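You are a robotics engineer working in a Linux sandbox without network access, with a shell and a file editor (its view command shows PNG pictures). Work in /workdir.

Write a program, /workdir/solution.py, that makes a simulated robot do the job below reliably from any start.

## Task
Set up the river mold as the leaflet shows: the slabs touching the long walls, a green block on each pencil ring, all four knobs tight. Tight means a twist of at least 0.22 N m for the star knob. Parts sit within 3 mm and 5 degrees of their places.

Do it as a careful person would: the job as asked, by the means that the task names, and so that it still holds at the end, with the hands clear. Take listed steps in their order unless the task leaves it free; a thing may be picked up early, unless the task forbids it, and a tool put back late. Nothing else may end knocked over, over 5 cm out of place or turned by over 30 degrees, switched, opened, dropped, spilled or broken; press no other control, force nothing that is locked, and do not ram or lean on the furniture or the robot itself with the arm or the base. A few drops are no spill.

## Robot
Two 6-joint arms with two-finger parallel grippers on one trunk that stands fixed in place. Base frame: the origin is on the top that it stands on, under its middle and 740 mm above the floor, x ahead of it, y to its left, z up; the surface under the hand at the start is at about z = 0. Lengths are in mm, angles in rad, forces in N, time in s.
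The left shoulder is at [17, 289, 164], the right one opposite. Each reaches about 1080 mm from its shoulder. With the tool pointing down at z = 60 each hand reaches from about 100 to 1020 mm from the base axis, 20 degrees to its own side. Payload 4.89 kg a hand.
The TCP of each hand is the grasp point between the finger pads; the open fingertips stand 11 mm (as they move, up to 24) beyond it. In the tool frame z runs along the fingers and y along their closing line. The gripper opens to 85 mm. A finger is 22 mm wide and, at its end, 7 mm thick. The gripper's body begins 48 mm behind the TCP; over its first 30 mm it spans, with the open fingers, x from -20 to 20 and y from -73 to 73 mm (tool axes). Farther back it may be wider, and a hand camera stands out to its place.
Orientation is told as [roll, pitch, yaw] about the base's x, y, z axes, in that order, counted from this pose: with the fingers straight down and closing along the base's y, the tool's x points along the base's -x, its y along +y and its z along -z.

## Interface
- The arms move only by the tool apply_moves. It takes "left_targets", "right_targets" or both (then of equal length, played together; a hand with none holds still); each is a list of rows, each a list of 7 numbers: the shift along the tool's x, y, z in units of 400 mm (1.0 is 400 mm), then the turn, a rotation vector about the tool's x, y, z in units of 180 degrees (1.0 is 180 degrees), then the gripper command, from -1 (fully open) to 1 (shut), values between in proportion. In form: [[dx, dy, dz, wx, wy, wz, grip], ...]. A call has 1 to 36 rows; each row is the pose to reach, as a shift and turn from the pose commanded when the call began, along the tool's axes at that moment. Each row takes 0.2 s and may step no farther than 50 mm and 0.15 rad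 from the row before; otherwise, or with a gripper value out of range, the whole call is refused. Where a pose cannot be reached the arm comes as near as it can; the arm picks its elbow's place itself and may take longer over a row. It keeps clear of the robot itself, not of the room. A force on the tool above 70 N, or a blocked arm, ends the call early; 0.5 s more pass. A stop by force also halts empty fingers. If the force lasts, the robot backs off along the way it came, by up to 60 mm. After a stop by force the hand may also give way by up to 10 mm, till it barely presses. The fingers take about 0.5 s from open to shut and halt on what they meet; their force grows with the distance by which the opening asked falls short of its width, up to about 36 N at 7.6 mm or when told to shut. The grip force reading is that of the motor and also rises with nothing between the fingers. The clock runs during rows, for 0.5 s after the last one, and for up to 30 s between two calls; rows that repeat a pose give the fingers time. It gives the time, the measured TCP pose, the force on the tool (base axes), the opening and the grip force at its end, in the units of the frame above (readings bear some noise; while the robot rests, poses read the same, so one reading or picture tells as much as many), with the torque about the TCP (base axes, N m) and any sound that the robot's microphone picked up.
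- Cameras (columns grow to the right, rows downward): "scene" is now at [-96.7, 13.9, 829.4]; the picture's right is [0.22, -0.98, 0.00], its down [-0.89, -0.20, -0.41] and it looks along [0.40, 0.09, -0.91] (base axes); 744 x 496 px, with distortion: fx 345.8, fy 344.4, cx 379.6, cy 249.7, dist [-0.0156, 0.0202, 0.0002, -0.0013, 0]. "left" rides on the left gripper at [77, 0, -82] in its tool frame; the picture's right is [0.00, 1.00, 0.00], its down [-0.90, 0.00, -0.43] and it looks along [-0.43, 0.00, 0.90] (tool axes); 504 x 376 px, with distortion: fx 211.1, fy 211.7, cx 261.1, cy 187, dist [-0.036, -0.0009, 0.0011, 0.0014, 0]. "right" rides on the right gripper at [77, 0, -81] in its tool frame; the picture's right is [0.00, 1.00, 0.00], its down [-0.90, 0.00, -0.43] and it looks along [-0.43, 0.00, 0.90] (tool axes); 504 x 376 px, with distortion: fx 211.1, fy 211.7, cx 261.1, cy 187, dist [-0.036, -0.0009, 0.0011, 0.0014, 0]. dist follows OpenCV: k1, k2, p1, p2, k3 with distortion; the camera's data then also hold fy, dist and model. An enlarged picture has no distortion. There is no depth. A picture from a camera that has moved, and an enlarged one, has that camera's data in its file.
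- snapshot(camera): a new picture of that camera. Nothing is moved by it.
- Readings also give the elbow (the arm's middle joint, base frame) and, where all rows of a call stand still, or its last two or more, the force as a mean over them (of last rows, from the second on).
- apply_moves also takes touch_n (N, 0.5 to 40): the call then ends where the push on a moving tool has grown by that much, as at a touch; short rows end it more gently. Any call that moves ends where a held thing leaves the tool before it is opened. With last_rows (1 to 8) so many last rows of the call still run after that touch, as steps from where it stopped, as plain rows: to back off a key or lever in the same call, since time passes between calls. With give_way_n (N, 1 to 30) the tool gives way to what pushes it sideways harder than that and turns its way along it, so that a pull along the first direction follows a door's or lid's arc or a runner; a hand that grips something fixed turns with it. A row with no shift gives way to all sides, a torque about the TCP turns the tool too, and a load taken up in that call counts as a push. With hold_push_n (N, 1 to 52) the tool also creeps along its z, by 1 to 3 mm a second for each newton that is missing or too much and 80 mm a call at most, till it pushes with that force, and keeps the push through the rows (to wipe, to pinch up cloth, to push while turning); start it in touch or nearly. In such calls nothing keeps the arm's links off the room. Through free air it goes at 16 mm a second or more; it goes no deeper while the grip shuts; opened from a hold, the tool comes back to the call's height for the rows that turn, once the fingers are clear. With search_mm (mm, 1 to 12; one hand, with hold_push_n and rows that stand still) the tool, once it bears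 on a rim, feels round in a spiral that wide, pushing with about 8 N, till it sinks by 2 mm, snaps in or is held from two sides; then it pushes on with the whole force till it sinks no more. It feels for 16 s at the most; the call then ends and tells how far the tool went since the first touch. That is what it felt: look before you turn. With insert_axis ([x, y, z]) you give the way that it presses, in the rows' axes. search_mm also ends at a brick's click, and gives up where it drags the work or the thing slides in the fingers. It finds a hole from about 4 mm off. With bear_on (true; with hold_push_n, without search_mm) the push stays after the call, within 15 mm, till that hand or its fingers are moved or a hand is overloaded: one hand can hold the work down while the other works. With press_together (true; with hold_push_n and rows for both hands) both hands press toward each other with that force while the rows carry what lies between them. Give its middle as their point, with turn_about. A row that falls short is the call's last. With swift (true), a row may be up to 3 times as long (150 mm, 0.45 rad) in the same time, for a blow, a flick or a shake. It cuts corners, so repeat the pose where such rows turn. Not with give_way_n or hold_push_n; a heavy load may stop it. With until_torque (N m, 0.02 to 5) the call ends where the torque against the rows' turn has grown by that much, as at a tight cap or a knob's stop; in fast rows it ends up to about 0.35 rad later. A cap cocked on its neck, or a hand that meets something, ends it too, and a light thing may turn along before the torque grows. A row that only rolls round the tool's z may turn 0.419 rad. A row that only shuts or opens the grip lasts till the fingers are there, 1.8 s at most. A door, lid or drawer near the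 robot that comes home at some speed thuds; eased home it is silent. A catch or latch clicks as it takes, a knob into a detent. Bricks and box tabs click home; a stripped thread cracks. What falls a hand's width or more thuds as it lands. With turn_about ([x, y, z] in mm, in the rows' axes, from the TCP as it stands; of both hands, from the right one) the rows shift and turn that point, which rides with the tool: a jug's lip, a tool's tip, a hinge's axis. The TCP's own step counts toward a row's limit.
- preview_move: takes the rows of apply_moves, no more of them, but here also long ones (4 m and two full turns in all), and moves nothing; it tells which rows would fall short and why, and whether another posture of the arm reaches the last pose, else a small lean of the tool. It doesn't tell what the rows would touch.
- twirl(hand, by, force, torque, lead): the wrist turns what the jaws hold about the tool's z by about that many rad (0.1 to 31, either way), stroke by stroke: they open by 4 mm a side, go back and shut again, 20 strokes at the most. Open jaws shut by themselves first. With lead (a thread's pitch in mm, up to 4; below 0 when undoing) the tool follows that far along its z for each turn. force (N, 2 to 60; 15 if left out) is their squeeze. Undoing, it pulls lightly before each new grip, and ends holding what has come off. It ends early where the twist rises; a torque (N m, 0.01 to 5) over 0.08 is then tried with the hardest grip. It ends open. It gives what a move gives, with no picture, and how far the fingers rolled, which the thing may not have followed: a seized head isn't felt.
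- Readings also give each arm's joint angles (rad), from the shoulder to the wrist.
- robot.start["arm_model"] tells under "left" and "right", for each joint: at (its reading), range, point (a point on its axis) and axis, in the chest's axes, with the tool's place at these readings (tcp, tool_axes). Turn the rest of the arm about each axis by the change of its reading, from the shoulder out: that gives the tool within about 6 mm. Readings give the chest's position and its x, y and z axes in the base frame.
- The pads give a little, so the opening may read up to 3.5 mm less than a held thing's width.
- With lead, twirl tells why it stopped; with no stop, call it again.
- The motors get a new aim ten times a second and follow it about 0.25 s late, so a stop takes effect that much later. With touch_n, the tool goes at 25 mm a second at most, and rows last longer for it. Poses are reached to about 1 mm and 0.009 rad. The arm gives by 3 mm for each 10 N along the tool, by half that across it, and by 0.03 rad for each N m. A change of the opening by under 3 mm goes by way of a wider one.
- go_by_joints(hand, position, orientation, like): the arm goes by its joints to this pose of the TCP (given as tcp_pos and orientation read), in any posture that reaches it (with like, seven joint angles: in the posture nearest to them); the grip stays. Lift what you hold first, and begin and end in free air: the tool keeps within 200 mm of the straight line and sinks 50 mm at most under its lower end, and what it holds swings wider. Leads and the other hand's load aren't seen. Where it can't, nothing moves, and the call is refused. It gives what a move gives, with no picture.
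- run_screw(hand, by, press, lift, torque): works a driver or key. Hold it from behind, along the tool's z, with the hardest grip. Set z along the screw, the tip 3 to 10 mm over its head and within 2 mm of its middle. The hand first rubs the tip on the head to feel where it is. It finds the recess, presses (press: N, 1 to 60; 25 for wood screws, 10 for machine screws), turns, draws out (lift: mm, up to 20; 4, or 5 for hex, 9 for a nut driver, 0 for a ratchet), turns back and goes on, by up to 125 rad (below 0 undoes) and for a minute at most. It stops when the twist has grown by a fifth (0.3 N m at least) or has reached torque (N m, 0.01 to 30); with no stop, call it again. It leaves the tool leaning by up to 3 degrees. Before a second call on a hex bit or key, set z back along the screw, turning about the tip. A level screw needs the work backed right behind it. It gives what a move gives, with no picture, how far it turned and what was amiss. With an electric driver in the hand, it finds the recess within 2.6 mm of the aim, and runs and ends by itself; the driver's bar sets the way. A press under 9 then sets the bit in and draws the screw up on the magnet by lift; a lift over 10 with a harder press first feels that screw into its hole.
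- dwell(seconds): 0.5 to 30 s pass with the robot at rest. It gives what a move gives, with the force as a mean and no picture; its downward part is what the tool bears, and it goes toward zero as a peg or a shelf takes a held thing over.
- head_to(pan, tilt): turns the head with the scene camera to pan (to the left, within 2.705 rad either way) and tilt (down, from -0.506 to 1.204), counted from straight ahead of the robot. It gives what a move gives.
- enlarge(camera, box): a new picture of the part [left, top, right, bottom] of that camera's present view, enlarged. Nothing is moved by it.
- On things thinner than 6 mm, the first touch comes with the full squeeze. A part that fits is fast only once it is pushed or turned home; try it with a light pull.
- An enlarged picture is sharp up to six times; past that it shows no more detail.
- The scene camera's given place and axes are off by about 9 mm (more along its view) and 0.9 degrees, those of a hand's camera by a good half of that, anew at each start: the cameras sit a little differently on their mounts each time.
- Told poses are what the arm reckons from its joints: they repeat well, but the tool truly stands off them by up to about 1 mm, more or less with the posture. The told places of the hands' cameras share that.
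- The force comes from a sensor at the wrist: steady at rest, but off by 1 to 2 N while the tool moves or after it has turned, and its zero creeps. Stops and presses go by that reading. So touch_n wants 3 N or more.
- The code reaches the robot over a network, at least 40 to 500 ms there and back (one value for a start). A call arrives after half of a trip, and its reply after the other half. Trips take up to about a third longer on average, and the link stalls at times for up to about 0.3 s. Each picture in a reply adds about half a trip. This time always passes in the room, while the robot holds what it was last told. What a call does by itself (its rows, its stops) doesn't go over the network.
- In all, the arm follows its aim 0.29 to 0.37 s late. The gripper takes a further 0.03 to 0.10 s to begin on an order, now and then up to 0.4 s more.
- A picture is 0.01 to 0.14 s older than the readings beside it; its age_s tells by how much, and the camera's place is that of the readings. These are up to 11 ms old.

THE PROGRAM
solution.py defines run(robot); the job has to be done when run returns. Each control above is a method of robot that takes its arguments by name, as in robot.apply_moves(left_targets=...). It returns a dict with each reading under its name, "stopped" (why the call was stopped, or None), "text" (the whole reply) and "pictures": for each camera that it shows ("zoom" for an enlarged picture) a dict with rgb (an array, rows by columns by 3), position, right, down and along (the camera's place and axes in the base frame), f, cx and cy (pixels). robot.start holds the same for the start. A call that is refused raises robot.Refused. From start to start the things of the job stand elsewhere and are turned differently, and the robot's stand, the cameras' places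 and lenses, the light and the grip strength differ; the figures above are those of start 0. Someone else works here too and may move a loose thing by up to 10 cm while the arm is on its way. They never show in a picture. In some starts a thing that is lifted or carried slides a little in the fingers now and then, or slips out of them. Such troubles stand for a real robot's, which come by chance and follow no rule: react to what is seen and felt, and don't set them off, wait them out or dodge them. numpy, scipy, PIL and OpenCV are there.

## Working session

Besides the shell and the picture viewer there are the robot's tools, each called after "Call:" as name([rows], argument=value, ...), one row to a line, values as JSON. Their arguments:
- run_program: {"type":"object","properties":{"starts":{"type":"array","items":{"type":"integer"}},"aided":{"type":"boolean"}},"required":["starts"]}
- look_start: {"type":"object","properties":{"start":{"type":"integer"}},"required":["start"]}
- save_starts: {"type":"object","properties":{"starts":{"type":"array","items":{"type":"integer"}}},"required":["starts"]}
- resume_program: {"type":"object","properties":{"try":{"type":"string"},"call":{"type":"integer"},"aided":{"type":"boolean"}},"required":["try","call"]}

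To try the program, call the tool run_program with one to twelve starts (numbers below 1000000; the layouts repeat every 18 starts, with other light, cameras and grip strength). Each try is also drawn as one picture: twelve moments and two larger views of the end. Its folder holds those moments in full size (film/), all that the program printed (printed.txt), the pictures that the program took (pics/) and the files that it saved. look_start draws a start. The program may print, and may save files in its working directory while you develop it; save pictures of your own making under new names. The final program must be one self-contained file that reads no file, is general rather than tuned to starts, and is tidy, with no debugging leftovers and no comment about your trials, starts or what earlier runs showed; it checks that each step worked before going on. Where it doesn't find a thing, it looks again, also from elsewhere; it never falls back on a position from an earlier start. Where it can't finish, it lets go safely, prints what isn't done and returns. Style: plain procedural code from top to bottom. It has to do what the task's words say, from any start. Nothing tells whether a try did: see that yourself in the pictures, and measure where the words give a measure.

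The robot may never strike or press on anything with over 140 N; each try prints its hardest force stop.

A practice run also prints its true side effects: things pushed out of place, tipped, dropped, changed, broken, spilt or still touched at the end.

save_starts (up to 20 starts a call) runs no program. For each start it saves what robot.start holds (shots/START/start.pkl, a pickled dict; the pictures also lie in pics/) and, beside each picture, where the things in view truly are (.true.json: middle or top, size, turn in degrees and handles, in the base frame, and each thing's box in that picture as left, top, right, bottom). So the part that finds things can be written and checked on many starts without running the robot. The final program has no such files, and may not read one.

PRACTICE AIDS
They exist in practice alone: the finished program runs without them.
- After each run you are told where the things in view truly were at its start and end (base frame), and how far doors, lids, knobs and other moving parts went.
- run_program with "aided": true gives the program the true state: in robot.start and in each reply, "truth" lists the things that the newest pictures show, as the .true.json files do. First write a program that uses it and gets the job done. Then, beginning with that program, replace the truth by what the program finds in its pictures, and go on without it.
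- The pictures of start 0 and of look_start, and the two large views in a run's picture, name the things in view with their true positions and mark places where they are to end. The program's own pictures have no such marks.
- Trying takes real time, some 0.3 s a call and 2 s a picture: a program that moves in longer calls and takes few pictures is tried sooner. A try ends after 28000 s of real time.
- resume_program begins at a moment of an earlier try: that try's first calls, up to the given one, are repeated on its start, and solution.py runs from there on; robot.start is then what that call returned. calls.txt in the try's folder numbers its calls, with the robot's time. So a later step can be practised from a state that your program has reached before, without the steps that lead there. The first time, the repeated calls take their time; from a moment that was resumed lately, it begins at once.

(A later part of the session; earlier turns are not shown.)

```bash
cd /workdir && ls && wc -l src/*.py && cat tools/dev.py tools/x2.py tools/x1.py build.sh
```

```text
build.sh
pics
pr
py
runs
shots
solution.py
src
start0
tmp
tools
  175 src/a_base.py
  266 src/b_motion.py
  307 src/c_vision.py
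  194 src/d_scan.py
   28 src/e_begin.py
  280 src/f_pick.py
  148 src/g_place.py
   92 src/h_run.py
 1490 total


# ---- development hooks
import pickle, time, copy, traceback
np.set_printoptions(suppress=True, precision=2, linewidth=200)
LOG = []; DEV = SimpleNamespace(tag='', truth=[], calls=0, depth=0)
def _by(): return [f.name for f in traceback.extract_stack() if f.name in globals() and f.name not in ('run', 'play', 'straight', '_by', 'look', 'f', 'survey')]
class Rec:
    def __init__(s, r): s.r = r; s.start = r.start
    def __getattr__(s, n):
        def f(**k):
            r = getattr(s.r, n)(**k); DEV.calls += 1
            if 'truth' in r: DEV.truth = r['truth']
            extra = [l for l in r['text'].split('\n') if not l.startswith(('left_', 'right_', 'chest', 'head', 'clock', 'taken', 'left joints', 'right joints'))]
            extra = ' | '.join(extra).replace("the force on the tool changed by as much as was asked; the commanded pose now lies on the row's line, as far along as the tool got", 'TOUCH')
            if n not in ('snapshot', 'enlarge'):
                h = k.get('hand') or ('left' if 'left_targets' in k else 'right')
                print('   %s%d t=%s %s %s' % ('[' if extra else '.', DEV.calls, r.get('clock'), h[0], '>'.join(_by()[-2:])), pp(r[h + '_tcp_pos'] + r[h + '_orientation']).round(1), 'F', r[h + '_wrist_force'], 'T', r[h + '_torque'], 'w', r[h + '_grip_width'], extra[:400])
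            return r
        return f
def _plain(x):
    if isinstance(x, Part): return SimpleNamespace(part=True, **{k: (v.name if k == 'kind' else _plain(v)) for k, v in vars(x).items()})
    if isinstance(x, list): return [_plain(v) for v in x]
    if isinstance(x, dict): return {k: _plain(v) for k, v in x.items() if k not in ('robot', 'lens', 'pictures_', 'truth')}
    if isinstance(x, SimpleNamespace): return SimpleNamespace(**_plain(vars(x)))
    return copy.deepcopy(x)
def state():
    return _plain(vars(job) | {'reply': {k: v for k, v in job.reply.items() if k != 'pictures'}})
_look = look
def look(camera, *a, **k):
    aim = job.aim[camera].copy() if camera in HANDS else None
    s = _look(camera, *a, **k)
    c = copy.copy(s); c.rgb = np.uint8(np.clip(s.rgb + .5, 0, 255)); c.mixes = {}; c.colours = {}
    drift = None if aim is None else difference(aim, job.aim[camera])
    print('   .%d look#%d' % (DEV.calls, len(LOG)), camera, '>'.join(_by()[-2:]), '' if aim is None else pp(drift))
    LOG.append(dict(shot=c, job=state(), truth=DEV.truth, tag=DEV.tag, call=DEV.calls, by=_by(), drift=drift))
    return s
def pp(T):
    p = pose_of(T) if np.ndim(T) == 2 else np.array(T); return np.r_[p[:3], np.degrees(p[3:])]
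_pick_up = pick_up
def pick_up(grip):
    DEV.tag = grip.part.kind.name
    print('PICK', DEV.tag, grip.hand, pp(grip.part.frame), 'grip', pp(grip.frame), 'gap', round(grip.gap, 1), 'final', grip.final, 'grooves', round(grip.part.grooves, 2), 'loose', len(job.loose), 't', job.reply['clock'])
    return _pick_up(grip)
import sys
def _watch(name, show):
    """Prints some of a function's local values when it ends."""
    f = globals()[name]
    def g(*a, **k):
        box = {}
        def prof(fr, ev, arg):
            if ev == 'call' and fr.f_code is f.__code__: box['f'] = fr; sys.setprofile(None)
        sys.setprofile(prof)
        try: return f(*a, **k)
        finally:
            sys.setprofile(None)
            try: print(name.upper(), *eval(show, {**globals(), **box['f'].f_locals}))
            except Exception as e: print(name.upper(), '?', repr(e))
    globals()[name] = g
_watch('check_hold', "(kind.name, np.round([x, z, np.degrees(pitch), ahead, share], 2))")
_watch('plate_error', "((seen - plate)[:2, 3], round(share, 2))")
_watch('insert', "(kind.name, round(height, 1))")
_watch('feel_top', "(part.kind.name, round(height, 1))")
_watch('push_slab', "(met, pp(inv(place) @ slab.frame), round(share, 2))")
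_watch('install', "(name, (part.frame - place)[:2, 3], round(share, 2) if name == 'block' else '')")
_watch('examine', "(kind.name, round(quality, 2), pp(part.frame @ kind.middle), sorted([round(f[0], 2) for f in fits])[-6:])")
_watch('put_down', "(part.kind.name, pp(place), pp(pose))")
def resume(path, index):
    """Takes the state logged with a picture."""
    e = pickle.load(open(path, 'rb'))[index]
    def back(x):
        if getattr(x, 'part', None) is True:
            p = Part(KIT[x.kind], x.frame); vars(p).update({k: v for k, v in vars(x).items() if k not in ('kind', 'part')}); return p
        if isinstance(x, SimpleNamespace): return SimpleNamespace(**back(vars(x)))
        if isinstance(x, list): return [back(v) for v in x]
        if isinstance(x, dict): return {k: back(v) for k, v in x.items()}
        return x
    vars(job).update(back(e['job'])); DEV.calls = e['call']
_run = run
def run(robot):
    import sys
    t0 = time.time(); c0 = time.process_time(); out = sys.stdout; sys.stdout = open('log.txt', 'w', buffering=1)
    try: _run(Rec(robot))
    except BaseException: traceback.print_exc(file=sys.stdout, limit=-5); raise
    finally:
        pickle.dump(LOG, open('log.pkl', 'wb'))
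        print('real', round(time.time() - t0), 'cpu', round(time.process_time() - c0), 'pictures', len(LOG))
        sys.stdout.close(); sys.stdout = out; print(''.join(l[:160].rstrip() + '\n' for i, l in enumerate(open('log.txt').readlines()[::-1]) if i < 2 or l.startswith('Setback'))[:900])
# recovery test: tips the first part of each kind over on purpose
TIPPED = set(); _install = install
def install(grip, target):
    name, h = grip.part.kind.name, grip.hand
    if name in TIPPED or name in ('slab', 'bar'): 
        if grip.part.kind.round: put_down(grip); return
        return _install(grip, target)
    TIPPED.add(name); print('TIP', name)
    if grip.part.kind.round:
        pose = pose_of(bare_place(grip) @ grip.frame); pose[2] = 45; pose[3:5] = 1.15, 0
        travel(h, np.r_[pose[:2], 120, 0, 0, pose[5]])
        for yaw in np.arange(-1.5, 3, .3):
            pose[5] = yaw
            if clearance(h, pose, 60, obstacles())[0] > 8: break
        travel(h, pose)
    else:
        straight(h, pose_of(frame(job.aim[h]) @ shift(z=-48) @ shift(roll=0.6) @ shift(z=48)) - (0, 0, 18, 0, 0, 0), rest=2)
    set_gap(h, 85); job.grip[h] = None
    raise Trouble('tipped on purpose')
_steps = steps
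def steps():
    all = list(_steps())
    yield from all[:4]
    yield 'block', shift(70, 53, 38)
    yield 'knob', shift(70, 85, 83)
_choose = choose_grip
def choose_grip(parts, target, hands=HANDS):
    return _choose([p for p in parts if not upright(p)] or parts, target, hands) if target is not None else _choose(parts, target, hands)
def run(robot):
    begin(robot); resume('/workdir/runs/013_start9/log.pkl', 41); job.reply = robot.start
    h = 'right'; look(h); top = job.aim[h].copy(); p = job.load[h]
    def where():
        t = min([t for t in DEV.truth if t['name'] == 'short wall'], key=lambda t: t['centre'][1])
        print('TRUE', t['centre'], t['tilt'], t['foot_top_z'], [(t['centre'], t['yaw']) for t in DEV.truth if t['name'] == 'long wall'])
    where()
    for dx, dy in ((2.5, 0), (2.5, 1.2), (2.5, -1.2), (3.5, 0), (1.5, 0), (2.5, 2.2), (4.3, 0), (0.7, 0), (0, 0)):
        print('TRY', dx, dy)
        a = top + (dx, dy, -9, 0, 0, 0)
        straight(h, a, step=5, rest=2); look(h); straight(h, a, step=5, rest=3)
        for down in (8, 12):
            straight(h, raised(a, -down), step=3, rest=3, touch_n=14)
        look(h); where()
        straight(h, raised(job.aim[h], 21), step=5, rest=2)
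#!/bin/sh
# usage: build.sh [extra files]
cd /workdir && cat src/*.py "$@" > solution.py
```

```bash
cd /workdir && cat src/a_base.py src/b_motion.py
```

```text
"""Sets up the river mold: long walls, short walls, slabs, blocks, clamp bars and star knobs.

Lengths are in mm and angles in rad. A pose is (x, y, z, roll, pitch, yaw). A hand's frame has
z up along the wrist, y along the closing line and the camera towards -x. A part's frame has its
origin in the middle of its underside and x along its length.
"""
from itertools import product
from types import SimpleNamespace

import cv2
import numpy as np
from numpy.linalg import inv, norm
from scipy import ndimage
from scipy.interpolate import CubicSpline
from scipy.spatial import KDTree
from scipy.spatial.transform import Rotation

job = SimpleNamespace()  # all that is known about the robot and the bench; filled by begin()


class Trouble(Exception):
    """A step did not work."""


# ---------------------------------------------------------------- geometry

def frame(pose):
    pose = np.asarray(pose, float)
    matrix = np.zeros(pose.shape[:-1] + (4, 4))
    matrix[..., :3, :3] = Rotation.from_euler("xyz", pose[..., 3:]).as_matrix()
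    matrix[..., :3, 3] = pose[..., :3]
    matrix[..., 3, 3] = 1
    return matrix


def pose_of(matrix):
    return np.concatenate([matrix[..., :3, 3], Rotation.from_matrix(matrix[..., :3, :3]).as_euler("xyz")], -1)


def shift(x=0.0, y=0.0, z=0.0, roll=0.0, pitch=0.0, yaw=0.0):
    return frame(np.stack(np.broadcast_arrays(x, y, z, roll, pitch, yaw), -1))


def raised(pose, by):
    return pose + np.array([0, 0, by, 0, 0, 0])


def transform(matrix, points):
    return np.asarray(points, float) @ np.swapaxes(matrix[..., :3, :3], -1, -2) + matrix[..., None, :3, 3]


def apart(first, second):
    return norm(first[:3, 3] - second[:3, 3])


def wrap(angle, period=2 * np.pi):
    return (angle + period / 2) % period - period / 2


def at_height(points, z):
    return np.c_[points, np.full(len(points), float(z))]


def grid(*axes):
    return np.stack(np.meshgrid(*axes, indexing="ij"), -1).reshape(-1, len(axes)).astype(float)


def rectangle(length, width):
    return np.array([(-1, -1), (1, -1), (1, 1), (-1, 1)]) * (length / 2, width / 2)


def circle(radius, centre=(0, 0), corners=56):
    angles = np.arange(corners) * 2 * np.pi / corners
    return np.c_[radius * np.cos(angles), radius * np.sin(angles)] + centre


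def along_outline(outline, count):
    """Evenly spaced points of an anticlockwise outline, and its outward normals there."""
    sides = np.roll(outline, -1, 0) - outline
    lengths = norm(sides, axis=1)
    ends = np.cumsum(lengths)
    way = (np.arange(count) + 0.5) * ends[-1] / count
    k = np.searchsorted(ends, way)
    ahead = sides[k] / lengths[k, None]
    return outline[k] + ahead * (way - ends[k] + lengths[k])[:, None], ahead[:, ::-1] * (1, -1)


# ---------------------------------------------------------------- the kit

PLATE_TOP, WALL_TOP, BAR_TOP, STUD_TOP = 18.0, 62.0, 76.0, 93.5
THREAD_START = 83.0  # the height of a knob that is only set on its stud
PITCH = 1.25
TWIST = 0.35  # N m; well over the 0.22 that counts as tight
SLAB_PUSH = 19.0  # a slab is set down this far from its wall, which leaves room for a finger
STUDS = grid([-70, 70], [-85, 85])
GROOVE_X = 136.0
RINGS = [(-70, 9.5), (70, 9.5)]
LIVE_EDGE = CubicSpline(np.linspace(-128, 128, 21), [
    -13.0, -14.0, -17.2, -21.7, -26.7, -30.4, -31.7, -30.5, -27.3, -23.0, -19.0,
    -16.3, -15.3, -15.3, -15.9, -16.7, -17.7, -19.1, -21.3, -24.3, -27.2])
LOBE = 2 * np.pi / 7
MIXES = {"light": (1, 0, 0), "white": (1, 0, -0.6), "wood": (1, 0, -1), "green": (-0.3, 1, -0.7),
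         "black": (0, 0, -1)}  # the mix of red, green and blue in which each material stands out


def marking(outline, z, count, mix, look, up=1):
    """An edge on a flat face. Outwards the colour mix 'falls', 'rises' or 'changes', or it is a 'line'."""
    points, normals = along_outline(outline, count)
    outward = at_height(normals, 0)
    return SimpleNamespace(points=at_height(points, z), along=np.cross((0, 0, 1), outward), outward=outward,
                           faces=np.tile([[(0, 0, up), (0, 0, 0)]], (count, 1, 1)), mix=MIXES[mix], look=look)


def prism(outline, low, high, count, mix, chamfer=1.0):
    """A prism's edges with the two faces that meet in each. An edge is part of the silhouette
    where just one of the two faces the camera."""
    points, normals = along_outline(outline, count)
    side = at_height(normals, 0)
    along, rows = np.cross((0, 0, 1), side), []
    for z, up in ((low, -1), (high, 1)):
        cap = at_height(0 * points, up)
        rows.append((at_height(points, z - up * chamfer), along, side, side + cap))
        rows.append((at_height(points - chamfer * normals, z), along, side + cap, cap))
    side = np.cross(at_height(np.roll(outline, -1, 0) - outline, 0), (0, 0, 1))
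    side /= norm(side, axis=1)[:, None]
    for z in np.arange(low + 3, high - 2, 4):
        rows.append((at_height(outline, z), at_height(0 * outline, 1), side, np.roll(side, 1, 0)))
    points, along, first, second = map(np.vstack, zip(*rows))
    return SimpleNamespace(points=points, along=along, outward=first + second, faces=np.stack([first, second], 1),
                           mix=MIXES[mix], look="falls")


def make_kit():
    """The shapes. period is the turn after which one looks the same. It is best gripped across its
    width at x = waist, with the fingertips bite below its top, and it sinks into its place by depth.
    lies are its frames on the bench: upright, on either side and, where that differs, upside down."""
    def kind(name, outline, height, colour, period, markings=(), low=0, chamfer=1.0, waist=0, bite=0, depth=0):
        length = np.ptp(outline[:, 0])
        rim = np.vstack([outline, along_outline(outline, int(length / 4))[0]])
        body = np.vstack([at_height(rim, 0), at_height(rim, height)])
        tip = np.array([0, 1, -1, 2][:4 if name in ("slab", "knob") else 3]) * np.pi / 2
        lies = (shift(pitch=tip) if length < 100 else shift(roll=tip)) @ shift(z=-height / 2)
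        return name, SimpleNamespace(
            name=name, outline=outline, length=length, height=height, colour=colour, period=period,
            edges=[prism(outline, low, height, 200 if length > 100 else 70, colour, chamfer), *markings],
            body=body, middle=shift(z=height / 2), lies=shift(z=-transform(lies, body)[..., 2].min(1)) @ lies,
            round=length < 100, waist=waist, bite=bite, depth=depth)

    def holes(x, height, look):
        return [marking(circle(4.5, (side * x, 0)), z, 24, "light", look, up)
                for side in (-1, 1) for z, up in ((1, -1), (height - 1, 1))]

    groove = np.array([(-6.5, -10), (-6.5, -5), (6.5, -5), (6.5, -10)])
    wall = np.vstack([(-150, -10), groove - (GROOVE_X, 0), groove + (GROOVE_X, 0), rectangle(300, 20)[1:]])
    xs = np.linspace(-129, 129, 44)
    slab = np.vstack([np.c_[xs, LIVE_EDGE(xs)], (129, 31.5), (-129, 31.5)])
    star = circle(17.1 + 1.9 * np.cos(np.arange(42) * np.pi / 3), corners=42) @ [(0, 1), (-1, 0)]
    rings = [marking(circle(16.8, ring), 20, 40, "light", "line") for ring in RINGS]
    brass = [marking(circle(6.2), 19, 40, "wood", "falls")]
    return dict([
        kind("plate", rectangle(327.5, 218), PLATE_TOP, "light", np.pi, low=PLATE_TOP, chamfer=0),
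        kind("long wall", wall, 44, "white", np.pi, holes(70, 44, "rises"), bite=20, depth=76),
        kind("short wall", rectangle(159, 12), 44, "white", np.pi, bite=20, depth=44),
        kind("slab", slab, 20, "wood", 2 * np.pi, rings, chamfer=0, waist=28, bite=14, depth=44),
        kind("bar", rectangle(208, 26), 14, "wood", np.pi, holes(85, 14, "changes"), bite=11, depth=32),
        kind("block", circle(15), 24, "green", 0, bite=18, depth=24),
        kind("knob", star, 19, "black", LOBE, brass, low=8, bite=15, depth=11)])


KIT = make_kit()
COUNTS = {"long wall": 2, "short wall": 2, "slab": 2, "block": 4, "bar": 2, "knob": 4}  # leaflet's order
SHEET = rectangle(297, 420) + (148.5, 0)  # the leaflet, from the middle of its foot
SHEET_PITCH = -1.10


# ---------------------------------------------------------------- the robot's shape and free space

HANDS = ("left", "right")
OTHER = {"left": "right", "right": "left"}
PARK = {"left": np.array([400.0, 480, 300, 0, 0, 0]), "right": np.array([480.0, -320, 300, 0, 0, 0])}
MAST = [((0, 0, 0), (0, 0, 40), 55), ((-90, 0, 88), (52, 0, 88), 34), ((0, 0, 100), (-150, 0, 830), 30),
        ((-110, -40, 850), (-110, 40, 850), 60)]  # capsules: two ends and a radius
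SAG = 10.0  # room left under a load, in case it slides in the fingers


def finger_reach(gap):
    """How far the fingertips stand beyond the TCP at this opening."""
    return np.sqrt(57.15 ** 2 - (gap / 2 - 5.5) ** 2) - 33.2


def gripper_boxes(gap):
    """The fingers, the gripper's body and, last, the camera: opposite corners in the hand's frame."""
    tip, half = -finger_reach(gap), gap / 2
    finger = np.array([((-11, half, tip), (11, half + 7, tip + 6)),
                       ((-11, half, tip + 6), (11, half + 13, tip + 41)),
                       ((-14, half, tip + 42), (14, half + 31, tip + 56)),
                       ((-19, 0.8 * half, tip + 44), (19, half + 14, 52)),
                       ((-10, half + 20, 42), (10, 50 + 0.55 * half, 60)),
                       ((-10, 40, 60), (10, 63 + 0.25 * half, 96))])
    body = [((-16, -30, 50), (16, 30, 78)), ((-36, -38, 85), (56, 38, 125)), ((-104, -15, 78), (-62, 15, 120))]
    return np.vstack([finger, finger * (1, -1, 1), body])


def gripper_points(gap):
    """Points all over the gripper, the closer together the nearer to the fingertips."""
    return np.vstack([grid(*[np.linspace(a, b, int(np.ceil(abs(b - a) / max(7, 8 + low[2] / 12))) + 1)
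                             for a, b in zip(low, high)]) for low, high in gripper_boxes(gap)])


def arm_links(hand, poses):
    """The arm's links as capsules from its foot outwards, and whether its joints allow each pose."""
    side, base, hands = (1 if hand == "left" else -1), job.base[hand], frame(poses)
    up = hands[:, :3, 2]
    wrist = hands[:, :3, 3] + 242 * up
    away = norm((wrist - base)[:, :2], axis=1)
    heading = np.arctan2(*(wrist - base).T[1::-1]) + side * np.arcsin(134 / np.maximum(away, 134))
    ahead = np.c_[np.cos(heading), np.sin(heading), 0 * heading]
    inward = side * np.cross(ahead, (0, 0, 1))
    link = side * np.cross(up, inward)
    bent = norm(link, axis=1)
    link /= np.maximum(bent, 1e-6)[:, None]
    knuckle = wrist - 100 * link
    out, high = ((knuckle - base) * ahead).sum(1), knuckle[:, 2] - base[2]
    span = np.hypot(out, high)
    lean = np.arctan2(out, high) - np.arccos(np.clip((425 ** 2 + span ** 2 - 392 ** 2) / (850 * span), -1, 1))
    elbow = base + 425 * (np.sin(lean)[:, None] * ahead + np.outer(np.cos(lean), (0, 0, 1)))
    twist = np.arccos(np.clip((link * hands[:, :3, 0]).sum(1), -1, 1))
    allowed = ((away > 170) & (wrist[:, 0] > base[0] + 20) & (span > 135) & (span < 800)
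               & (twist < 2.95) & (bent > 0.4) & (abs(lean) < 1.5))
    base = base + 0 * wrist
    return [(base * (1, 1, 0), base, 70), (base, base + 150 * inward, 64),
            (base + 138 * inward, elbow + 138 * inward, 54), (elbow + 150 * inward, elbow, 64),
            (elbow + 7 * inward, knuckle - 127 * inward, 42), (knuckle - 140 * inward, knuckle, 44),
            (knuckle - 15 * link, wrist, 44), (wrist + 15 * up, wrist - 110 * up, 42)], allowed


def spheres(capsules, count):
    centres = np.concatenate([np.linspace(np.atleast_2d(a), np.atleast_2d(b), count, axis=1)
                              for a, b, _ in capsules], axis=1)
    return centres, np.repeat([radius for _, _, radius in capsules], count)


def gap_to_capsules(points, radii, capsules):
    gaps = []
    for a, b, radius in capsules:
        offset, axis = points - np.atleast_2d(a)[:, None], np.atleast_2d(np.subtract(b, a))[:, None]
        part = np.clip((offset * axis).sum(2) / (axis * axis).sum(2), 0, 1)
        gaps.append((norm(offset - part[..., None] * axis, axis=2) - radii).min(1) - radius)
    return np.min(gaps, axis=0)


def gap_to_room(points, radii):
    """A wall stands close behind the bench, and a door with its spring gear close to its right."""
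    (near, right), (far, _) = job.bench
    x, y = points[..., 0], points[..., 1]
    gear = np.hypot(np.maximum(abs(x - near - 195) - 95, 0), np.maximum(y - right + 15, 0))
    return (np.min([far - x, y - right + 150, gear], axis=0) - radii).min(1)


def gap_to_leaflet(points, radii):
    x, y, z = np.moveaxis(transform(inv(job.leaflet), points), -1, 0)
    front = x * np.sin(SHEET_PITCH) + z * np.cos(SHEET_PITCH)
    return (np.max([front, -x, abs(y) - 210, z - 268], axis=0) - radii).min(1)


def obstacles(without=None):
    """For each height of things on the bench, a map of the distance to them (1 mm cells)."""
    solids = [transform(job.plate, at_height(circle(4, stud), STUD_TOP)) for stud in STUDS]
    for part in [Part(KIT["plate"], job.plate)] + [part for part in job.loose + job.placed if part is not without]:
        if upright(part):
            solids.append(transform(part.frame, at_height(part.kind.outline, part.kind.height)))
        else:
            points = transform(part.frame, part.kind.body)
            solids.append(at_height(cv2.convexHull(np.float32(points[:, :2]))[:, 0], points[:, 2].max()))
    maps, size = {}, np.int32(job.bench[1] - job.bench[0])[::-1]
    for top in solids:
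        free = maps.setdefault(round(top[:, 2].mean()), np.ones(size, np.uint8))
        cv2.fillPoly(free, [np.int32((top[:, :2] - job.bench[0]) * 16)], 0, shift=4)
    return {top: cv2.distanceTransform(free, cv2.DIST_L2, 5) for top, free in maps.items()}


def gap_to_things(points, maps):
    column, row = np.moveaxis(np.int32(np.clip(points[..., :2] + 0.5, job.bench[0], job.bench[1] - 1.5)
                                       - job.bench[0]), -1, 0)
    return np.min([np.hypot(distance[row, column], np.maximum(points[..., 2] - top, 0)).min(1)
                   for top, distance in maps.items()], axis=0)


def gaps_round(hand, poses, gap, maps, grip, other):
    """The free room round arm, gripper and load at each pose: to the robot itself, with its other
    hand at the pose other, to the room, and to the things on the bench."""
    links, allowed = arm_links(hand, poses)
    rest = MAST + [(a, b, radius + 15) for a, b, radius in arm_links(OTHER[hand], other[None])[0]]
    rest.append((*transform(frame(other), [(0, 0, 40), (-20, 0, 80)]), 100))
    centres, radii = spheres(links[1:], 7)
    wrist = centres[:, 28:]
    gaps = np.min([(gap_to_capsules(centres, radii, rest) - 8, gap_to_capsules(wrist, 44, links[:3]) - 26),
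                   (gap_to_room(centres, radii), gap_to_leaflet(centres, radii) - 10),
                   (gap_to_things(wrist, maps) - 55, wrist[..., 2].min(1) - 75)], axis=1)
    gaps[0, ~allowed] = -100
    k = np.flatnonzero(gaps.min(0) > -30)
    bodies = [(gripper_points(gap), 16)]  # points, and how far the robot keeps them from its own arm
    if grip:
        load = transform(inv(grip.frame), grip.part.kind.body)
        bodies.append((np.vstack([load, load - (0, 0, SAG)]), 0))
    for body, margin in bodies if len(k) else []:
        points = transform(frame(poses[k]), body)
        own = [(a[k], b[k], radius + margin) for a, b, radius in links[:5]]
        gaps[:, k] = np.minimum(gaps[:, k], [
            gap_to_capsules(points[:, ::3], 5, rest + own),
            np.minimum(gap_to_room(points, 0), gap_to_leaflet(points, 4)),
            gap_to_things(points, maps) * (points[..., 2].min(1) > 1.5)])
    return gaps


def clearance(hand, poses, gap, maps):
    """The free room at each pose with the other hand parked; 0 or less where it can't be taken."""
    return gaps_round(hand, np.atleast_2d(poses), gap, maps, None, PARK[OTHER[hand]]).min(0)


# ---------------------------------------------------------------- moving

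TOOL = shift(pitch=np.pi)  # the tool's axes in the hand's frame


def measured(hand):
    return np.r_[job.reply[hand + "_tcp_pos"] - job.bias[hand], job.reply[hand + "_orientation"]]


def opening(hand):
    return job.reply[hand + "_grip_width"]


def difference(start, goal):
    step = np.subtract(goal, start)
    return np.concatenate([step[..., :3], wrap(step[..., 3:])], -1)


def line(corners, step=42.0):
    """Rows from the first pose through the others, each turning the shorter way."""
    path = []
    for start, way in zip(corners, difference(corners[:-1], corners[1:])):
        count = int(np.ceil(max(norm(way[:3]), 300 * abs(way[3:]).sum(), 1) / step))
        path += list(np.linspace(start, start + way, count + 1)[1:])
    return path


def rows_for(hand, path):
    steps = inv(frame(job.aim[hand]) @ TOOL) @ frame(path) @ TOOL
    grip = np.clip(1 - (job.gap[hand] - 0.5) / 42.4, -1, 1)
    turns = Rotation.from_matrix(steps[:, :3, :3]).as_rotvec() / np.pi
    return np.c_[steps[:, :3, 3] / 400, turns, np.full(len(path), grip)].tolist()


def play(hand, path, **options):
    """Takes the hand through these poses. Tells whether it got to the last without a stop."""
    while path:
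        turned = np.cumsum(abs(difference([job.aim[hand]] + path[:-1], path))[:, 3:].sum(1))
        count = min(36, int((turned < 3.0).sum()))
        now, path = path[:count], path[count:]
        job.reply = job.robot.apply_moves(**{hand + "_targets": rows_for(hand, now)}, **options)
        job.aim[hand] = now[-1].copy()
        miss = difference(now[-1], measured(hand))
        if job.reply["stopped"] or norm(miss[:3]) > 5 or norm(miss[3:]) > 0.06:
            job.aim[hand] = measured(hand)
            return False
    return True


def straight(hand, *goals, step=42.0, rest=0, **options):
    path = line([job.aim[hand], *goals], step)
    return play(hand, path + path[-1:] * rest, **options)


def set_gap(hand, gap):
    job.gap[hand] = gap
    play(hand, [job.aim[hand]] * 3)


def find_route(start, goal, free):
    """The corners of a way that is free: a direct or level one, else one grown at random from both ends."""
    way = difference(start, goal)
    if free([start, goal]):
        return [start, goal]
    for turn in (way[5], way[5] - np.copysign(2 * np.pi, way[5])):
        for height in max(start[2], goal[2]) + np.array([0, 30, 70, 130]):
            middle = [start + np.r_[way[:5], turn] / 2] if turn != way[5] else []
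            corners = [start] + [raised(pose, height - pose[2]) for pose in [start] + middle + [goal]] + [goal]
            if free(corners):
                return corners
    chance, trees = job.chance, ([[start]], [[goal]])

    def nearest(tree, pose):
        return tree[np.argmin(norm(difference([path[-1] for path in tree], pose) * (1, 1, 1, 200, 200, 80), axis=1))]

    for k in range(1200):
        wish = chance.uniform((150, -300, 80, 0, -0.6, -np.pi), (550, 450, 320, 0, 0.6, np.pi))
        path = nearest(trees[k % 2], wish)
        via = path[-1] + difference(path[-1], wish) * chance.uniform(0, 0.6, 6) * chance.uniform(0.2, 1)
        if free([path[-1], via]):
            trees[k % 2].append(path + [via])
            other = nearest(trees[1 - k % 2], via)
            if free([via, other[-1]]):
                rest, corners = (path + [via] + other[::-1])[::1 - 2 * (k % 2)][1:], [start]
                while rest:
                    last = next((i for i in range(len(rest) - 1, 0, -1) if free([corners[-1], rest[i]])), 0)
                    corners, rest = corners + [rest[last]], rest[last + 1:]
                return corners
    return None


def travel(hand, goal, gap=None):
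    """Moves through free air to the goal, clear of all that is known, and comes to rest there."""
    grip, maps, other = job.grip[hand], obstacles(), job.aim[OTHER[hand]]
    wide = grip.width if grip else max(job.gap[hand], gap or 0)
    ends = np.array([job.aim[hand], goal])
    at_ends = gaps_round(hand, ends, wide, maps, grip, other)

    def roomy(poses):
        """Near its ends the way need be no wider than they are."""
        needed = (at_ends[:, :, None] - 2 + 0.1 * norm((poses - ends[:, None])[..., :2], axis=2)).min(1)
        return (gaps_round(hand, poses, wide, maps, grip, other) > np.clip(needed, [[-25], [-25], [0.5]], 8)).all()

    def free(corners):
        fine = np.array(line(corners, 14))
        return arm_links(hand, fine)[1].all() and roomy(fine[::-5]) and roomy(fine)

    corners = at_ends[:, 1].min() > -2 and find_route(job.aim[hand], goal, free)
    if not corners:
        raise Trouble(f"no way for the {hand} hand to {np.round(goal[:3])}")
    job.gap[hand] = job.gap[hand] if gap is None else gap
    legs = [line([a, b]) + [b] for a, b in zip(corners, corners[1:]) if norm(b - a) > 1e-6]
    if not play(hand, sum(legs, []) + [goal] * 2):
        raise Trouble(f"the {hand} hand stopped on its way: {job.reply['stopped']}")


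def park(hand):
    if norm((job.aim[hand] - PARK[hand])[:3]) > 5:
        travel(hand, PARK[hand])
```

```bash
cd /workdir && cat src/c_vision.py
```

```text
# ---------------------------------------------------------------- pictures

MOUNT = np.array([[0, 0.90259, 0.43051, -76.9], [1, 0, 0, 0], [0, 0.43051, -0.90259, 82], [0, 0, 0, 1]])


def camera_frame(shot):
    return shot.told @ frame(job.fix[shot.camera])


def to_pixels(shot, points_in_camera):
    depth = np.maximum(points_in_camera[..., 2:], 1.0)
    return points_in_camera[..., :2] / depth * shot.f + shot.centre


def project(shot, points):
    return to_pixels(shot, transform(inv(camera_frame(shot)), points))


def sample(image, pixels):
    """The nearest pixels' values; beyond the picture, those of its border."""
    return image[np.int32(np.clip(pixels[..., 1] + 0.5, 0, image.shape[0] - 1)),
                 np.int32(np.clip(pixels[..., 0] + 0.5, 0, image.shape[1] - 1))]


def robot_mask(shot):
    """Where the robot itself fills the picture."""
    capsules = MAST[:3] + [link for hand in HANDS for link in arm_links(hand, job.aim[hand][None])[0]]
    centres, radii = spheres(capsules + [(base, base + (0, 0, 40), 70) for base in job.base.values()], 16)
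    centres = transform(inv(camera_frame(shot)), centres[0])
    rows, columns = shot.rgb.shape[:2]
    rays = at_height((grid(np.arange(1.5, rows, 4), np.arange(1.5, columns, 4))[:, ::-1] - shot.centre) / shot.f, 1)
    tangent = np.sqrt(np.maximum(norm(centres, axis=1) ** 2 - (radii + 10) ** 2, 1))
    hits = np.float32(rays / norm(rays, axis=1)[:, None]) @ np.float32(centres / tangent[:, None]).T
    hidden = np.uint8(hits.max(1) > 1).reshape(len(np.arange(1.5, rows, 4)), -1)
    hidden = cv2.resize(cv2.morphologyEx(hidden, cv2.MORPH_CLOSE, np.ones((3, 3))), (columns, rows)) > 0
    for hand in HANDS:
        for box in gripper_boxes(opening(hand))[:-2 if hand == shot.camera else None]:
            hidden |= silhouette(shot, transform(frame(job.aim[hand]), grid(*box.T)), int(shot.f / 60))
    return hidden


def look(camera, at=None, zoom=1.0):
    """A picture without distortion; with at, enlarged about that point."""
    if at is None:
        picture = job.robot.snapshot(camera=camera)["pictures"][camera]
    else:
        lens = job.lens[camera]
        size = np.array(lens["rgb"].shape[1::-1])
        x, y, z = transform(inv(frame(job.aim[camera]) @ MOUNT @ frame(job.fix[camera])), [at])[0]
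        middle = np.clip(np.array([x, y]) / z * lens["f"] + (lens["cx"], lens["cy"]),
                         size / zoom / 2, size - size / zoom / 2)
        box = np.r_[middle - size / zoom / 2, middle + size / zoom / 2]
        picture = job.robot.enlarge(camera=camera, box=[int(v) for v in box])["pictures"]["zoom"]
    told = np.eye(4)
    told[:3, :3] = Rotation.from_matrix(np.c_[picture["right"], picture["down"], picture["along"]]).as_matrix()
    told[:3, 3] = picture["position"]
    f, border = picture["f"], 24
    lens = np.array([[f, 0, picture["cx"]], [0, picture.get("fy", f), picture["cy"]], [0, 0, 1]])
    ideal = np.array([[f, 0, picture["cx"] + border], [0, f, picture["cy"] + border], [0, 0, 1]])
    rows, columns = picture["rgb"].shape[:2]
    u, v = cv2.initUndistortRectifyMap(lens, np.array(picture.get("dist", [0] * 5), float), None, ideal,
                                       (columns + 2 * border, rows + 2 * border), cv2.CV_32F)
    rgb = cv2.remap(np.float32(picture["rgb"]), u, v, cv2.INTER_CUBIC, borderMode=cv2.BORDER_REPLICATE)
    job.pictures += 1
    shot = SimpleNamespace(camera=camera, rgb=np.maximum(rgb, 0), f=f, centre=ideal[:2, 2], told=told,
                           number=job.pictures, mixes={}, colours={})
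    if camera in HANDS:  # the camera's place tells the hand's pose more finely than the readings do
        job.aim[camera] = pose_of(told @ inv(MOUNT))
        job.bias[camera] += 0.3 * (measured(camera) - job.aim[camera])[:3]
    shot.seen = (u > 1) & (u < columns - 2) & (v > 1) & (v < rows - 2) & ~robot_mask(shot)
    return shot


def colours(shot):
    """How much each pixel looks like each material (0 to 1), judged against the bench's blue."""
    def ramp(value, low, high):
        return np.clip((value - low) / (high - low), 0, 1)

    if shot.colours:
        return shot.colours
    logs = np.log(cv2.GaussianBlur(shot.rgb, (0, 0), 0.8) + 8)
    if shot.camera not in job.blue:
        pixels = project(shot, at_height(grid(*np.linspace(*job.bench, 60).T), 0))
        values = sample(logs, pixels)[sample(shot.seen, pixels)]
        warmth = values[:, 0] - values[:, 2]
        job.blue[shot.camera] = np.median(values[warmth < np.percentile(warmth, 15) + 0.08], axis=0)
    red, green, blue = np.moveaxis(logs - job.blue[shot.camera], -1, 0)
    warm, leafy = red - blue, ramp(green - (red + blue) / 2, 0.2, 0.35)
    bench = np.float32(ramp(warm, 0.17, 0.09) * ramp(red, -1.4, -1.1) * ramp(red, 0.5, 0.35) * (1 - leafy))
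    weight = bench * shot.seen + np.float32(1e-3)
    light = red - cv2.blur(np.float32(red) * bench * shot.seen, (121, 121)) / cv2.blur(weight, (121, 121))
    wood = ramp(warm, 0.42, 0.56) * (1 - leafy)
    plain = (1 - wood) * (1 - leafy)
    shot.colours.update(bench=bench, wood=wood, green=leafy,
                        white=plain * (1 - bench) * (0.7 * ramp(light, -1.2, -0.8) + 0.3 * ramp(light, -0.3, 0.2)),
                        light=ramp(warm, 0.62, 0.5) * (1 - bench) * ramp(red, 0.0, 0.3),
                        black=plain * np.maximum(1 - bench, ramp(light, -0.3, -0.5)) * ramp(light, 0.3, 0.0))
    return shot.colours


def silhouette(shot, points, grow=2):
    mask = np.zeros(shot.rgb.shape[:2], np.uint8)
    points = transform(inv(camera_frame(shot)), points)
    pixels = to_pixels(shot, points[points[:, 2] > 10])
    if len(pixels) > 2:
        hull = cv2.convexHull(np.int32(np.round(pixels)))
        cv2.fillConvexPoly(mask, hull, 1)
        cv2.polylines(mask, [hull], True, 1, 2 * grow)
    return mask > 0


def shadow_of(shot, things, grow=2):
    """The pixels that these things cover."""
    mask = np.zeros(shot.seen.shape, bool)
    for thing in things:
        mask |= silhouette(shot, transform(thing.frame, thing.kind.body), grow)
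    return mask


def without(shot, hidden):
    return SimpleNamespace(**{**vars(shot), "seen": shot.seen & ~hidden})


# ---------------------------------------------------------------- finding shapes in pictures

def edge_in_picture(shot, feature, in_camera):
    """The points of an edge that face the camera, their pixels, outward normals and pixels per mm."""
    facing = ((inv(in_camera)[:3, 3] - feature.points)[:, None] * feature.faces).sum(2) > 0
    shown = facing[:, 0] != facing[:, 1]
    points = feature.points[shown]
    pixels, ahead, outward = (to_pixels(shot, transform(in_camera, points + step))
                              for step in (0, feature.along[shown], feature.outward[shown]))
    normals = (ahead - pixels)[:, ::-1] * (1, -1)
    normals /= np.maximum(norm(normals, axis=1), 1e-9)[:, None]
    normals *= np.sign(((outward - pixels) * normals).sum(1))[:, None]
    return points, pixels, normals, shot.f / np.maximum(transform(in_camera, points)[:, 2:], 40)


def trace_edge(shot, feature, in_camera, reach):
    """Looks for an edge within reach (mm) of where it is expected. Gives the model's points that
    are in view, the pixels found for them, the edge's normals there and which were clear."""
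    points, pixels, normals, scale = edge_in_picture(shot, feature, in_camera)
    keep = sample(shot.seen, pixels + 2 * normals) & sample(shot.seen, pixels - 2 * normals)
    points, pixels, normals, wide = points[keep], pixels[keep], normals[keep], np.clip(reach * scale[keep], 1.5, 60)
    if not keep.any():
        return points, pixels, normals, np.zeros(0, bool)
    steps = np.arange(-wide.max() - 3, wide.max() + 3, 0.5)
    across = pixels[:, None] + steps[:, None] * normals[:, None]
    if feature.mix not in shot.mixes:
        shot.mixes[feature.mix] = cv2.GaussianBlur(shot.rgb @ np.float32(feature.mix), (0, 0), 0.7)
    profile = ndimage.map_coordinates(shot.mixes[feature.mix], [across[..., 1], across[..., 0]],
                                      order=1, mode="nearest")
    slope = 2 * ndimage.gaussian_filter1d(profile, 1.3, axis=1, order=1)
    answer = {"falls": -slope, "rises": slope, "changes": abs(slope),
              "line": -6 * ndimage.gaussian_filter1d(slope, 1.5, axis=1, order=1)}[feature.look]
    peaks = (answer >= np.roll(answer, 1, 1)) & (answer > np.roll(answer, -1, 1)) & (abs(steps) < wide)
    peaks &= sample(shot.seen, across)
    best = np.argmax(answer * peaks * (1 - 0.5 * (steps / wide) ** 2), axis=1)
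    rows = np.arange(len(best))
    before, top, after = (answer[rows, (best + k) % len(steps)] for k in (-1, 0, 1))
    offset = steps[best] + 0.25 * np.clip((after - before) / np.maximum(2 * top - before - after, 1e-6), -1, 1)
    return points, pixels + offset[:, None] * normals, normals, peaks[rows, best] & (top > 1.5)


def fit_edges(shots, edges, in_camera, spread, reaches):
    """Finds the numbers x, each about 0 +- spread, at which in_camera(x, shot) lays the edges onto
    the pictures. Gives x and the share of the edges in view that agree."""
    spread = np.array(spread, float)
    x, unit = np.zeros(len(spread)), np.eye(len(spread))

    def misses(scaled):
        return np.concatenate([((to_pixels(shot, transform(in_camera(scaled * spread, shot), points)) - pixels)
                                * normals).sum(1)[clear] for shot, (points, pixels, normals, clear) in traces])

    for reach in reaches:
        traces = [(shot, [np.concatenate(parts) for parts in zip(*[
            trace_edge(shot, feature, in_camera(x * spread, shot), reach) for feature in edges])]) for shot in shots]
        miss = misses(x)
        if len(miss) < 12:
            return x * spread, 0.0
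        slopes = np.array([(misses(x + 1e-3 * step) - miss) / 1e-3 for step in unit])
        for _ in range(6):
            weighted = slopes / (max(0.4, 1.5 * np.percentile(abs(miss), 75)) ** 2 + miss ** 2)
            x = x - np.linalg.solve(weighted @ slopes.T + 9 * unit, weighted @ miss + 9 * x)
            miss = misses(x)
    allowed = np.concatenate([np.full(trace[3].sum(), max(1.3, shot.f / 250)) for shot, trace in traces])
    return x * spread, (abs(miss) < allowed).sum() / sum(len(trace[3]) for _, trace in traces)


LEVEL = (8, 8, 0.2, 0.001, 0.001, 0.3)  # how far the pose of something that lies flat may be off
ASKEW = (10, 10, 10, 0.3, 0.3, 0.3)  # and of something that leans


def fit_thing(shots, kind, place, spread=LEVEL, reaches=(5, 3, 1.5)):
    """Refines a thing's place by shifting it and turning it about its middle."""
    pivot = shift(*(place @ kind.middle)[:3, 3])
    before, after = {id(shot): inv(camera_frame(shot)) @ pivot for shot in shots}, inv(pivot) @ place
    x, share = fit_edges(shots, kind.edges, lambda x, shot: before[id(shot)] @ frame(x) @ after, spread, reaches)
    return pivot @ frame(x) @ after, share


def search_outline(shot, likeness, feature, places, positions, slack):
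    """Shifts each of the places to each of the positions. Gives for each position the place with
    which the colour best fills the silhouette and ends within slack (mm) of it, and a score up to 1."""
    inside, outside = np.float32(likeness * shot.seen), np.float32(np.where(shot.seen, likeness, 0.3))
    to_camera, centre = inv(camera_frame(shot)), positions.mean(0)
    moves = np.float32((positions - centre) @ to_camera[:3, :3].T)[:, None]
    scores = np.zeros((len(places), len(positions)))
    length, width, _ = np.ptp(feature.points, axis=0)  # the ends of a slender thing get more weight
    for score, place in zip(scores, places):
        in_camera = to_camera @ shift(*centre) @ place
        points, _, normals, scale = edge_in_picture(shot, feature, in_camera)
        weights = np.cumsum(np.where(abs(points[:, 0]) > length / 2 - 1.1, max(length / width / 2, 1), 1))
        some = np.searchsorted(weights, np.linspace(0, weights[-1], 48, endpoint=False))
        points = np.float32(transform(in_camera, points[some]))
        margin = (np.maximum(slack * scale, 1.5) * normals)[some]
        k = np.flatnonzero(sample(inside, to_pixels(shot, moves + points[::6]) - margin[::6]).mean(1) > 0.5)
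        pixels = to_pixels(shot, moves[k] + points)
        score[k] = sample(inside, pixels - margin).mean(1) - sample(outside, pixels + margin).mean(1)
    return scores.argmax(0), scores.max(0)


def best_place(shot, patch, kind, lie=np.eye(4), step=3.0):
    """Where a thing that lies in this way explains a patch of the picture best, and a score."""
    middle = (lie @ kind.middle)[:3, 3]
    cells = at_height(grid(*[np.arange(*span, step) for span in job.bench.T]), 0)
    cells = cells[sample(patch, project(shot, cells + middle))]
    if not len(cells):
        return lie, 0.0
    period = kind.period if abs(lie[2, 2]) > 0.99 else 2 * np.pi
    places = [shift(yaw=yaw) @ lie for yaw in np.arange(0, period + 1e-6, min(14 / kind.length, 0.22))]
    best, scores = search_outline(shot, colours(shot)[kind.colour], kind.edges[0], places, cells, 1.2 * step)
    k = np.argmax(scores)
    return shift(*cells[k]) @ places[best[k]], scores[k]


def judge(shot, kind, place):
    """How much of a thing's silhouette is in view, and how well its colour stops there: all round,
    and at the worse of its ends."""
    points, pixels, normals, scale = edge_in_picture(shot, kind.edges[0], inv(camera_frame(shot)) @ place)
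    margin, likeness = (1.2 + 1.5 * scale) * normals, colours(shot)[kind.colour]
    in_view = sample(shot.seen, pixels + margin) & sample(shot.seen, pixels - margin)
    step = sample(likeness, pixels - margin) - sample(likeness, pixels + margin)
    ends = [] if kind.round else [side * points[:, 0] > kind.length / 2 - 1.1 for side in (-1, 1)]
    scores = [(step[in_view & group] > 0.25).mean() for group in [True] + ends if (in_view & group).sum() > 2]
    return SimpleNamespace(in_view=in_view.mean(), score=min(scores, default=0),
                           ends=sum(in_view[end].sum() > 2 for end in ends) + 2 * kind.round)


def find_bench(shot):
    cells = grid(np.arange(-200, 1000, 2.0), np.arange(-800, 1000, 2.0))
    pixels = project(shot, at_height(cells, 0))
    blue = sample(colours(shot)["bench"] * shot.seen, pixels).reshape(600, -1) > 0.5
    patches, _ = ndimage.label(cv2.morphologyEx(np.uint8(blue), cv2.MORPH_OPEN, np.ones((11, 11))))
    blue = (patches > 0) & (np.bincount(patches.ravel())[patches] > 2000)
    xs, ys = np.flatnonzero(blue.sum(1) > 40), np.flatnonzero(blue.sum(0) > 40)
    if len(xs) < 200 or len(ys) < 200:
        raise Trouble("the bench isn't in view")
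    job.bench = cells.reshape(600, -1, 2)[[xs[0], xs[-1]], [ys[0], ys[-1]]]


def find_plate(shot):
    job.plate, score = best_place(shot, colours(shot)["light"] > 0.5, KIT["plate"], step=7.0)
    _, share = fit_thing([shot], KIT["plate"], job.plate, (20, 20, 20, 0.02, 0.02, 0.1), (12, 8, 5))
    if score + share < 1.3:
        raise Trouble("the mold's plate isn't in view")


def find_leaflet(shot):
    """The leaflet leans behind the plate, facing the robot."""
    feet = grid(np.arange(job.plate[0, 3] + 100, job.bench[1, 0] - 100, 3),
                np.arange(job.bench[0, 1] + 200, job.bench[1, 1] - 200, 4), [0])
    yaws = np.arange(-0.3, 0.3, 0.02)
    best, scores = search_outline(shot, colours(shot)["light"], marking(SHEET, 0, 48, "light", "falls"),
                                  [shift(pitch=SHEET_PITCH, yaw=yaw) for yaw in yaws], feet, 5)
    if scores.max() < 0.3:
        raise Trouble("the leaflet isn't in view")
    job.leaflet = shift(*feet[np.argmax(scores)], yaw=yaws[best[np.argmax(scores)]])


def calibrate(hand):
    """Sees the plate from four sides, which tells its place and how the camera sits on the hand."""
    park(OTHER[hand])
    shots = []
    side = 1 if hand == "right" else -1
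    for x, y, z, yaw in [(-70, 35, 190, -1.4), (-35, -30, 160, 0), (-70, -35, 190, 1.5), (30, 0, 210, 2.9)]:
        travel(hand, np.r_[job.plate[:2, 3] + (x, side * y), z, 0, 0, side * yaw], 85)
        shots.append(look(hand))
    plate = job.plate

    def in_camera(x, shot):
        return inv(shot.told @ frame(x[:6])) @ plate @ frame(x[6:])

    x, share = fit_edges(shots, KIT["plate"].edges, in_camera,
                         [5, 5, 5, 0.01, 0.01, 0.01, 20, 20, 0.01, 0.001, 0.001, 0.06], (30, 20, 12, 6, 3, 2))
    if share < 0.7:
        raise Trouble(f"the {hand} camera doesn't make out the plate")
    job.fix[hand], job.plate = x[:6], plate @ shift(x[6], x[7], yaw=x[11])
    job.plate_for[hand] = job.plate
    return shots


def calibrate_scene(shot):
    job.fix["scene"], _ = fit_edges([shot], KIT["plate"].edges, lambda x, _: inv(shot.told @ frame(x)) @ job.plate,
                                    [6, 6, 10, 0.015, 0.015, 0.015], (30, 15, 6, 4))
```

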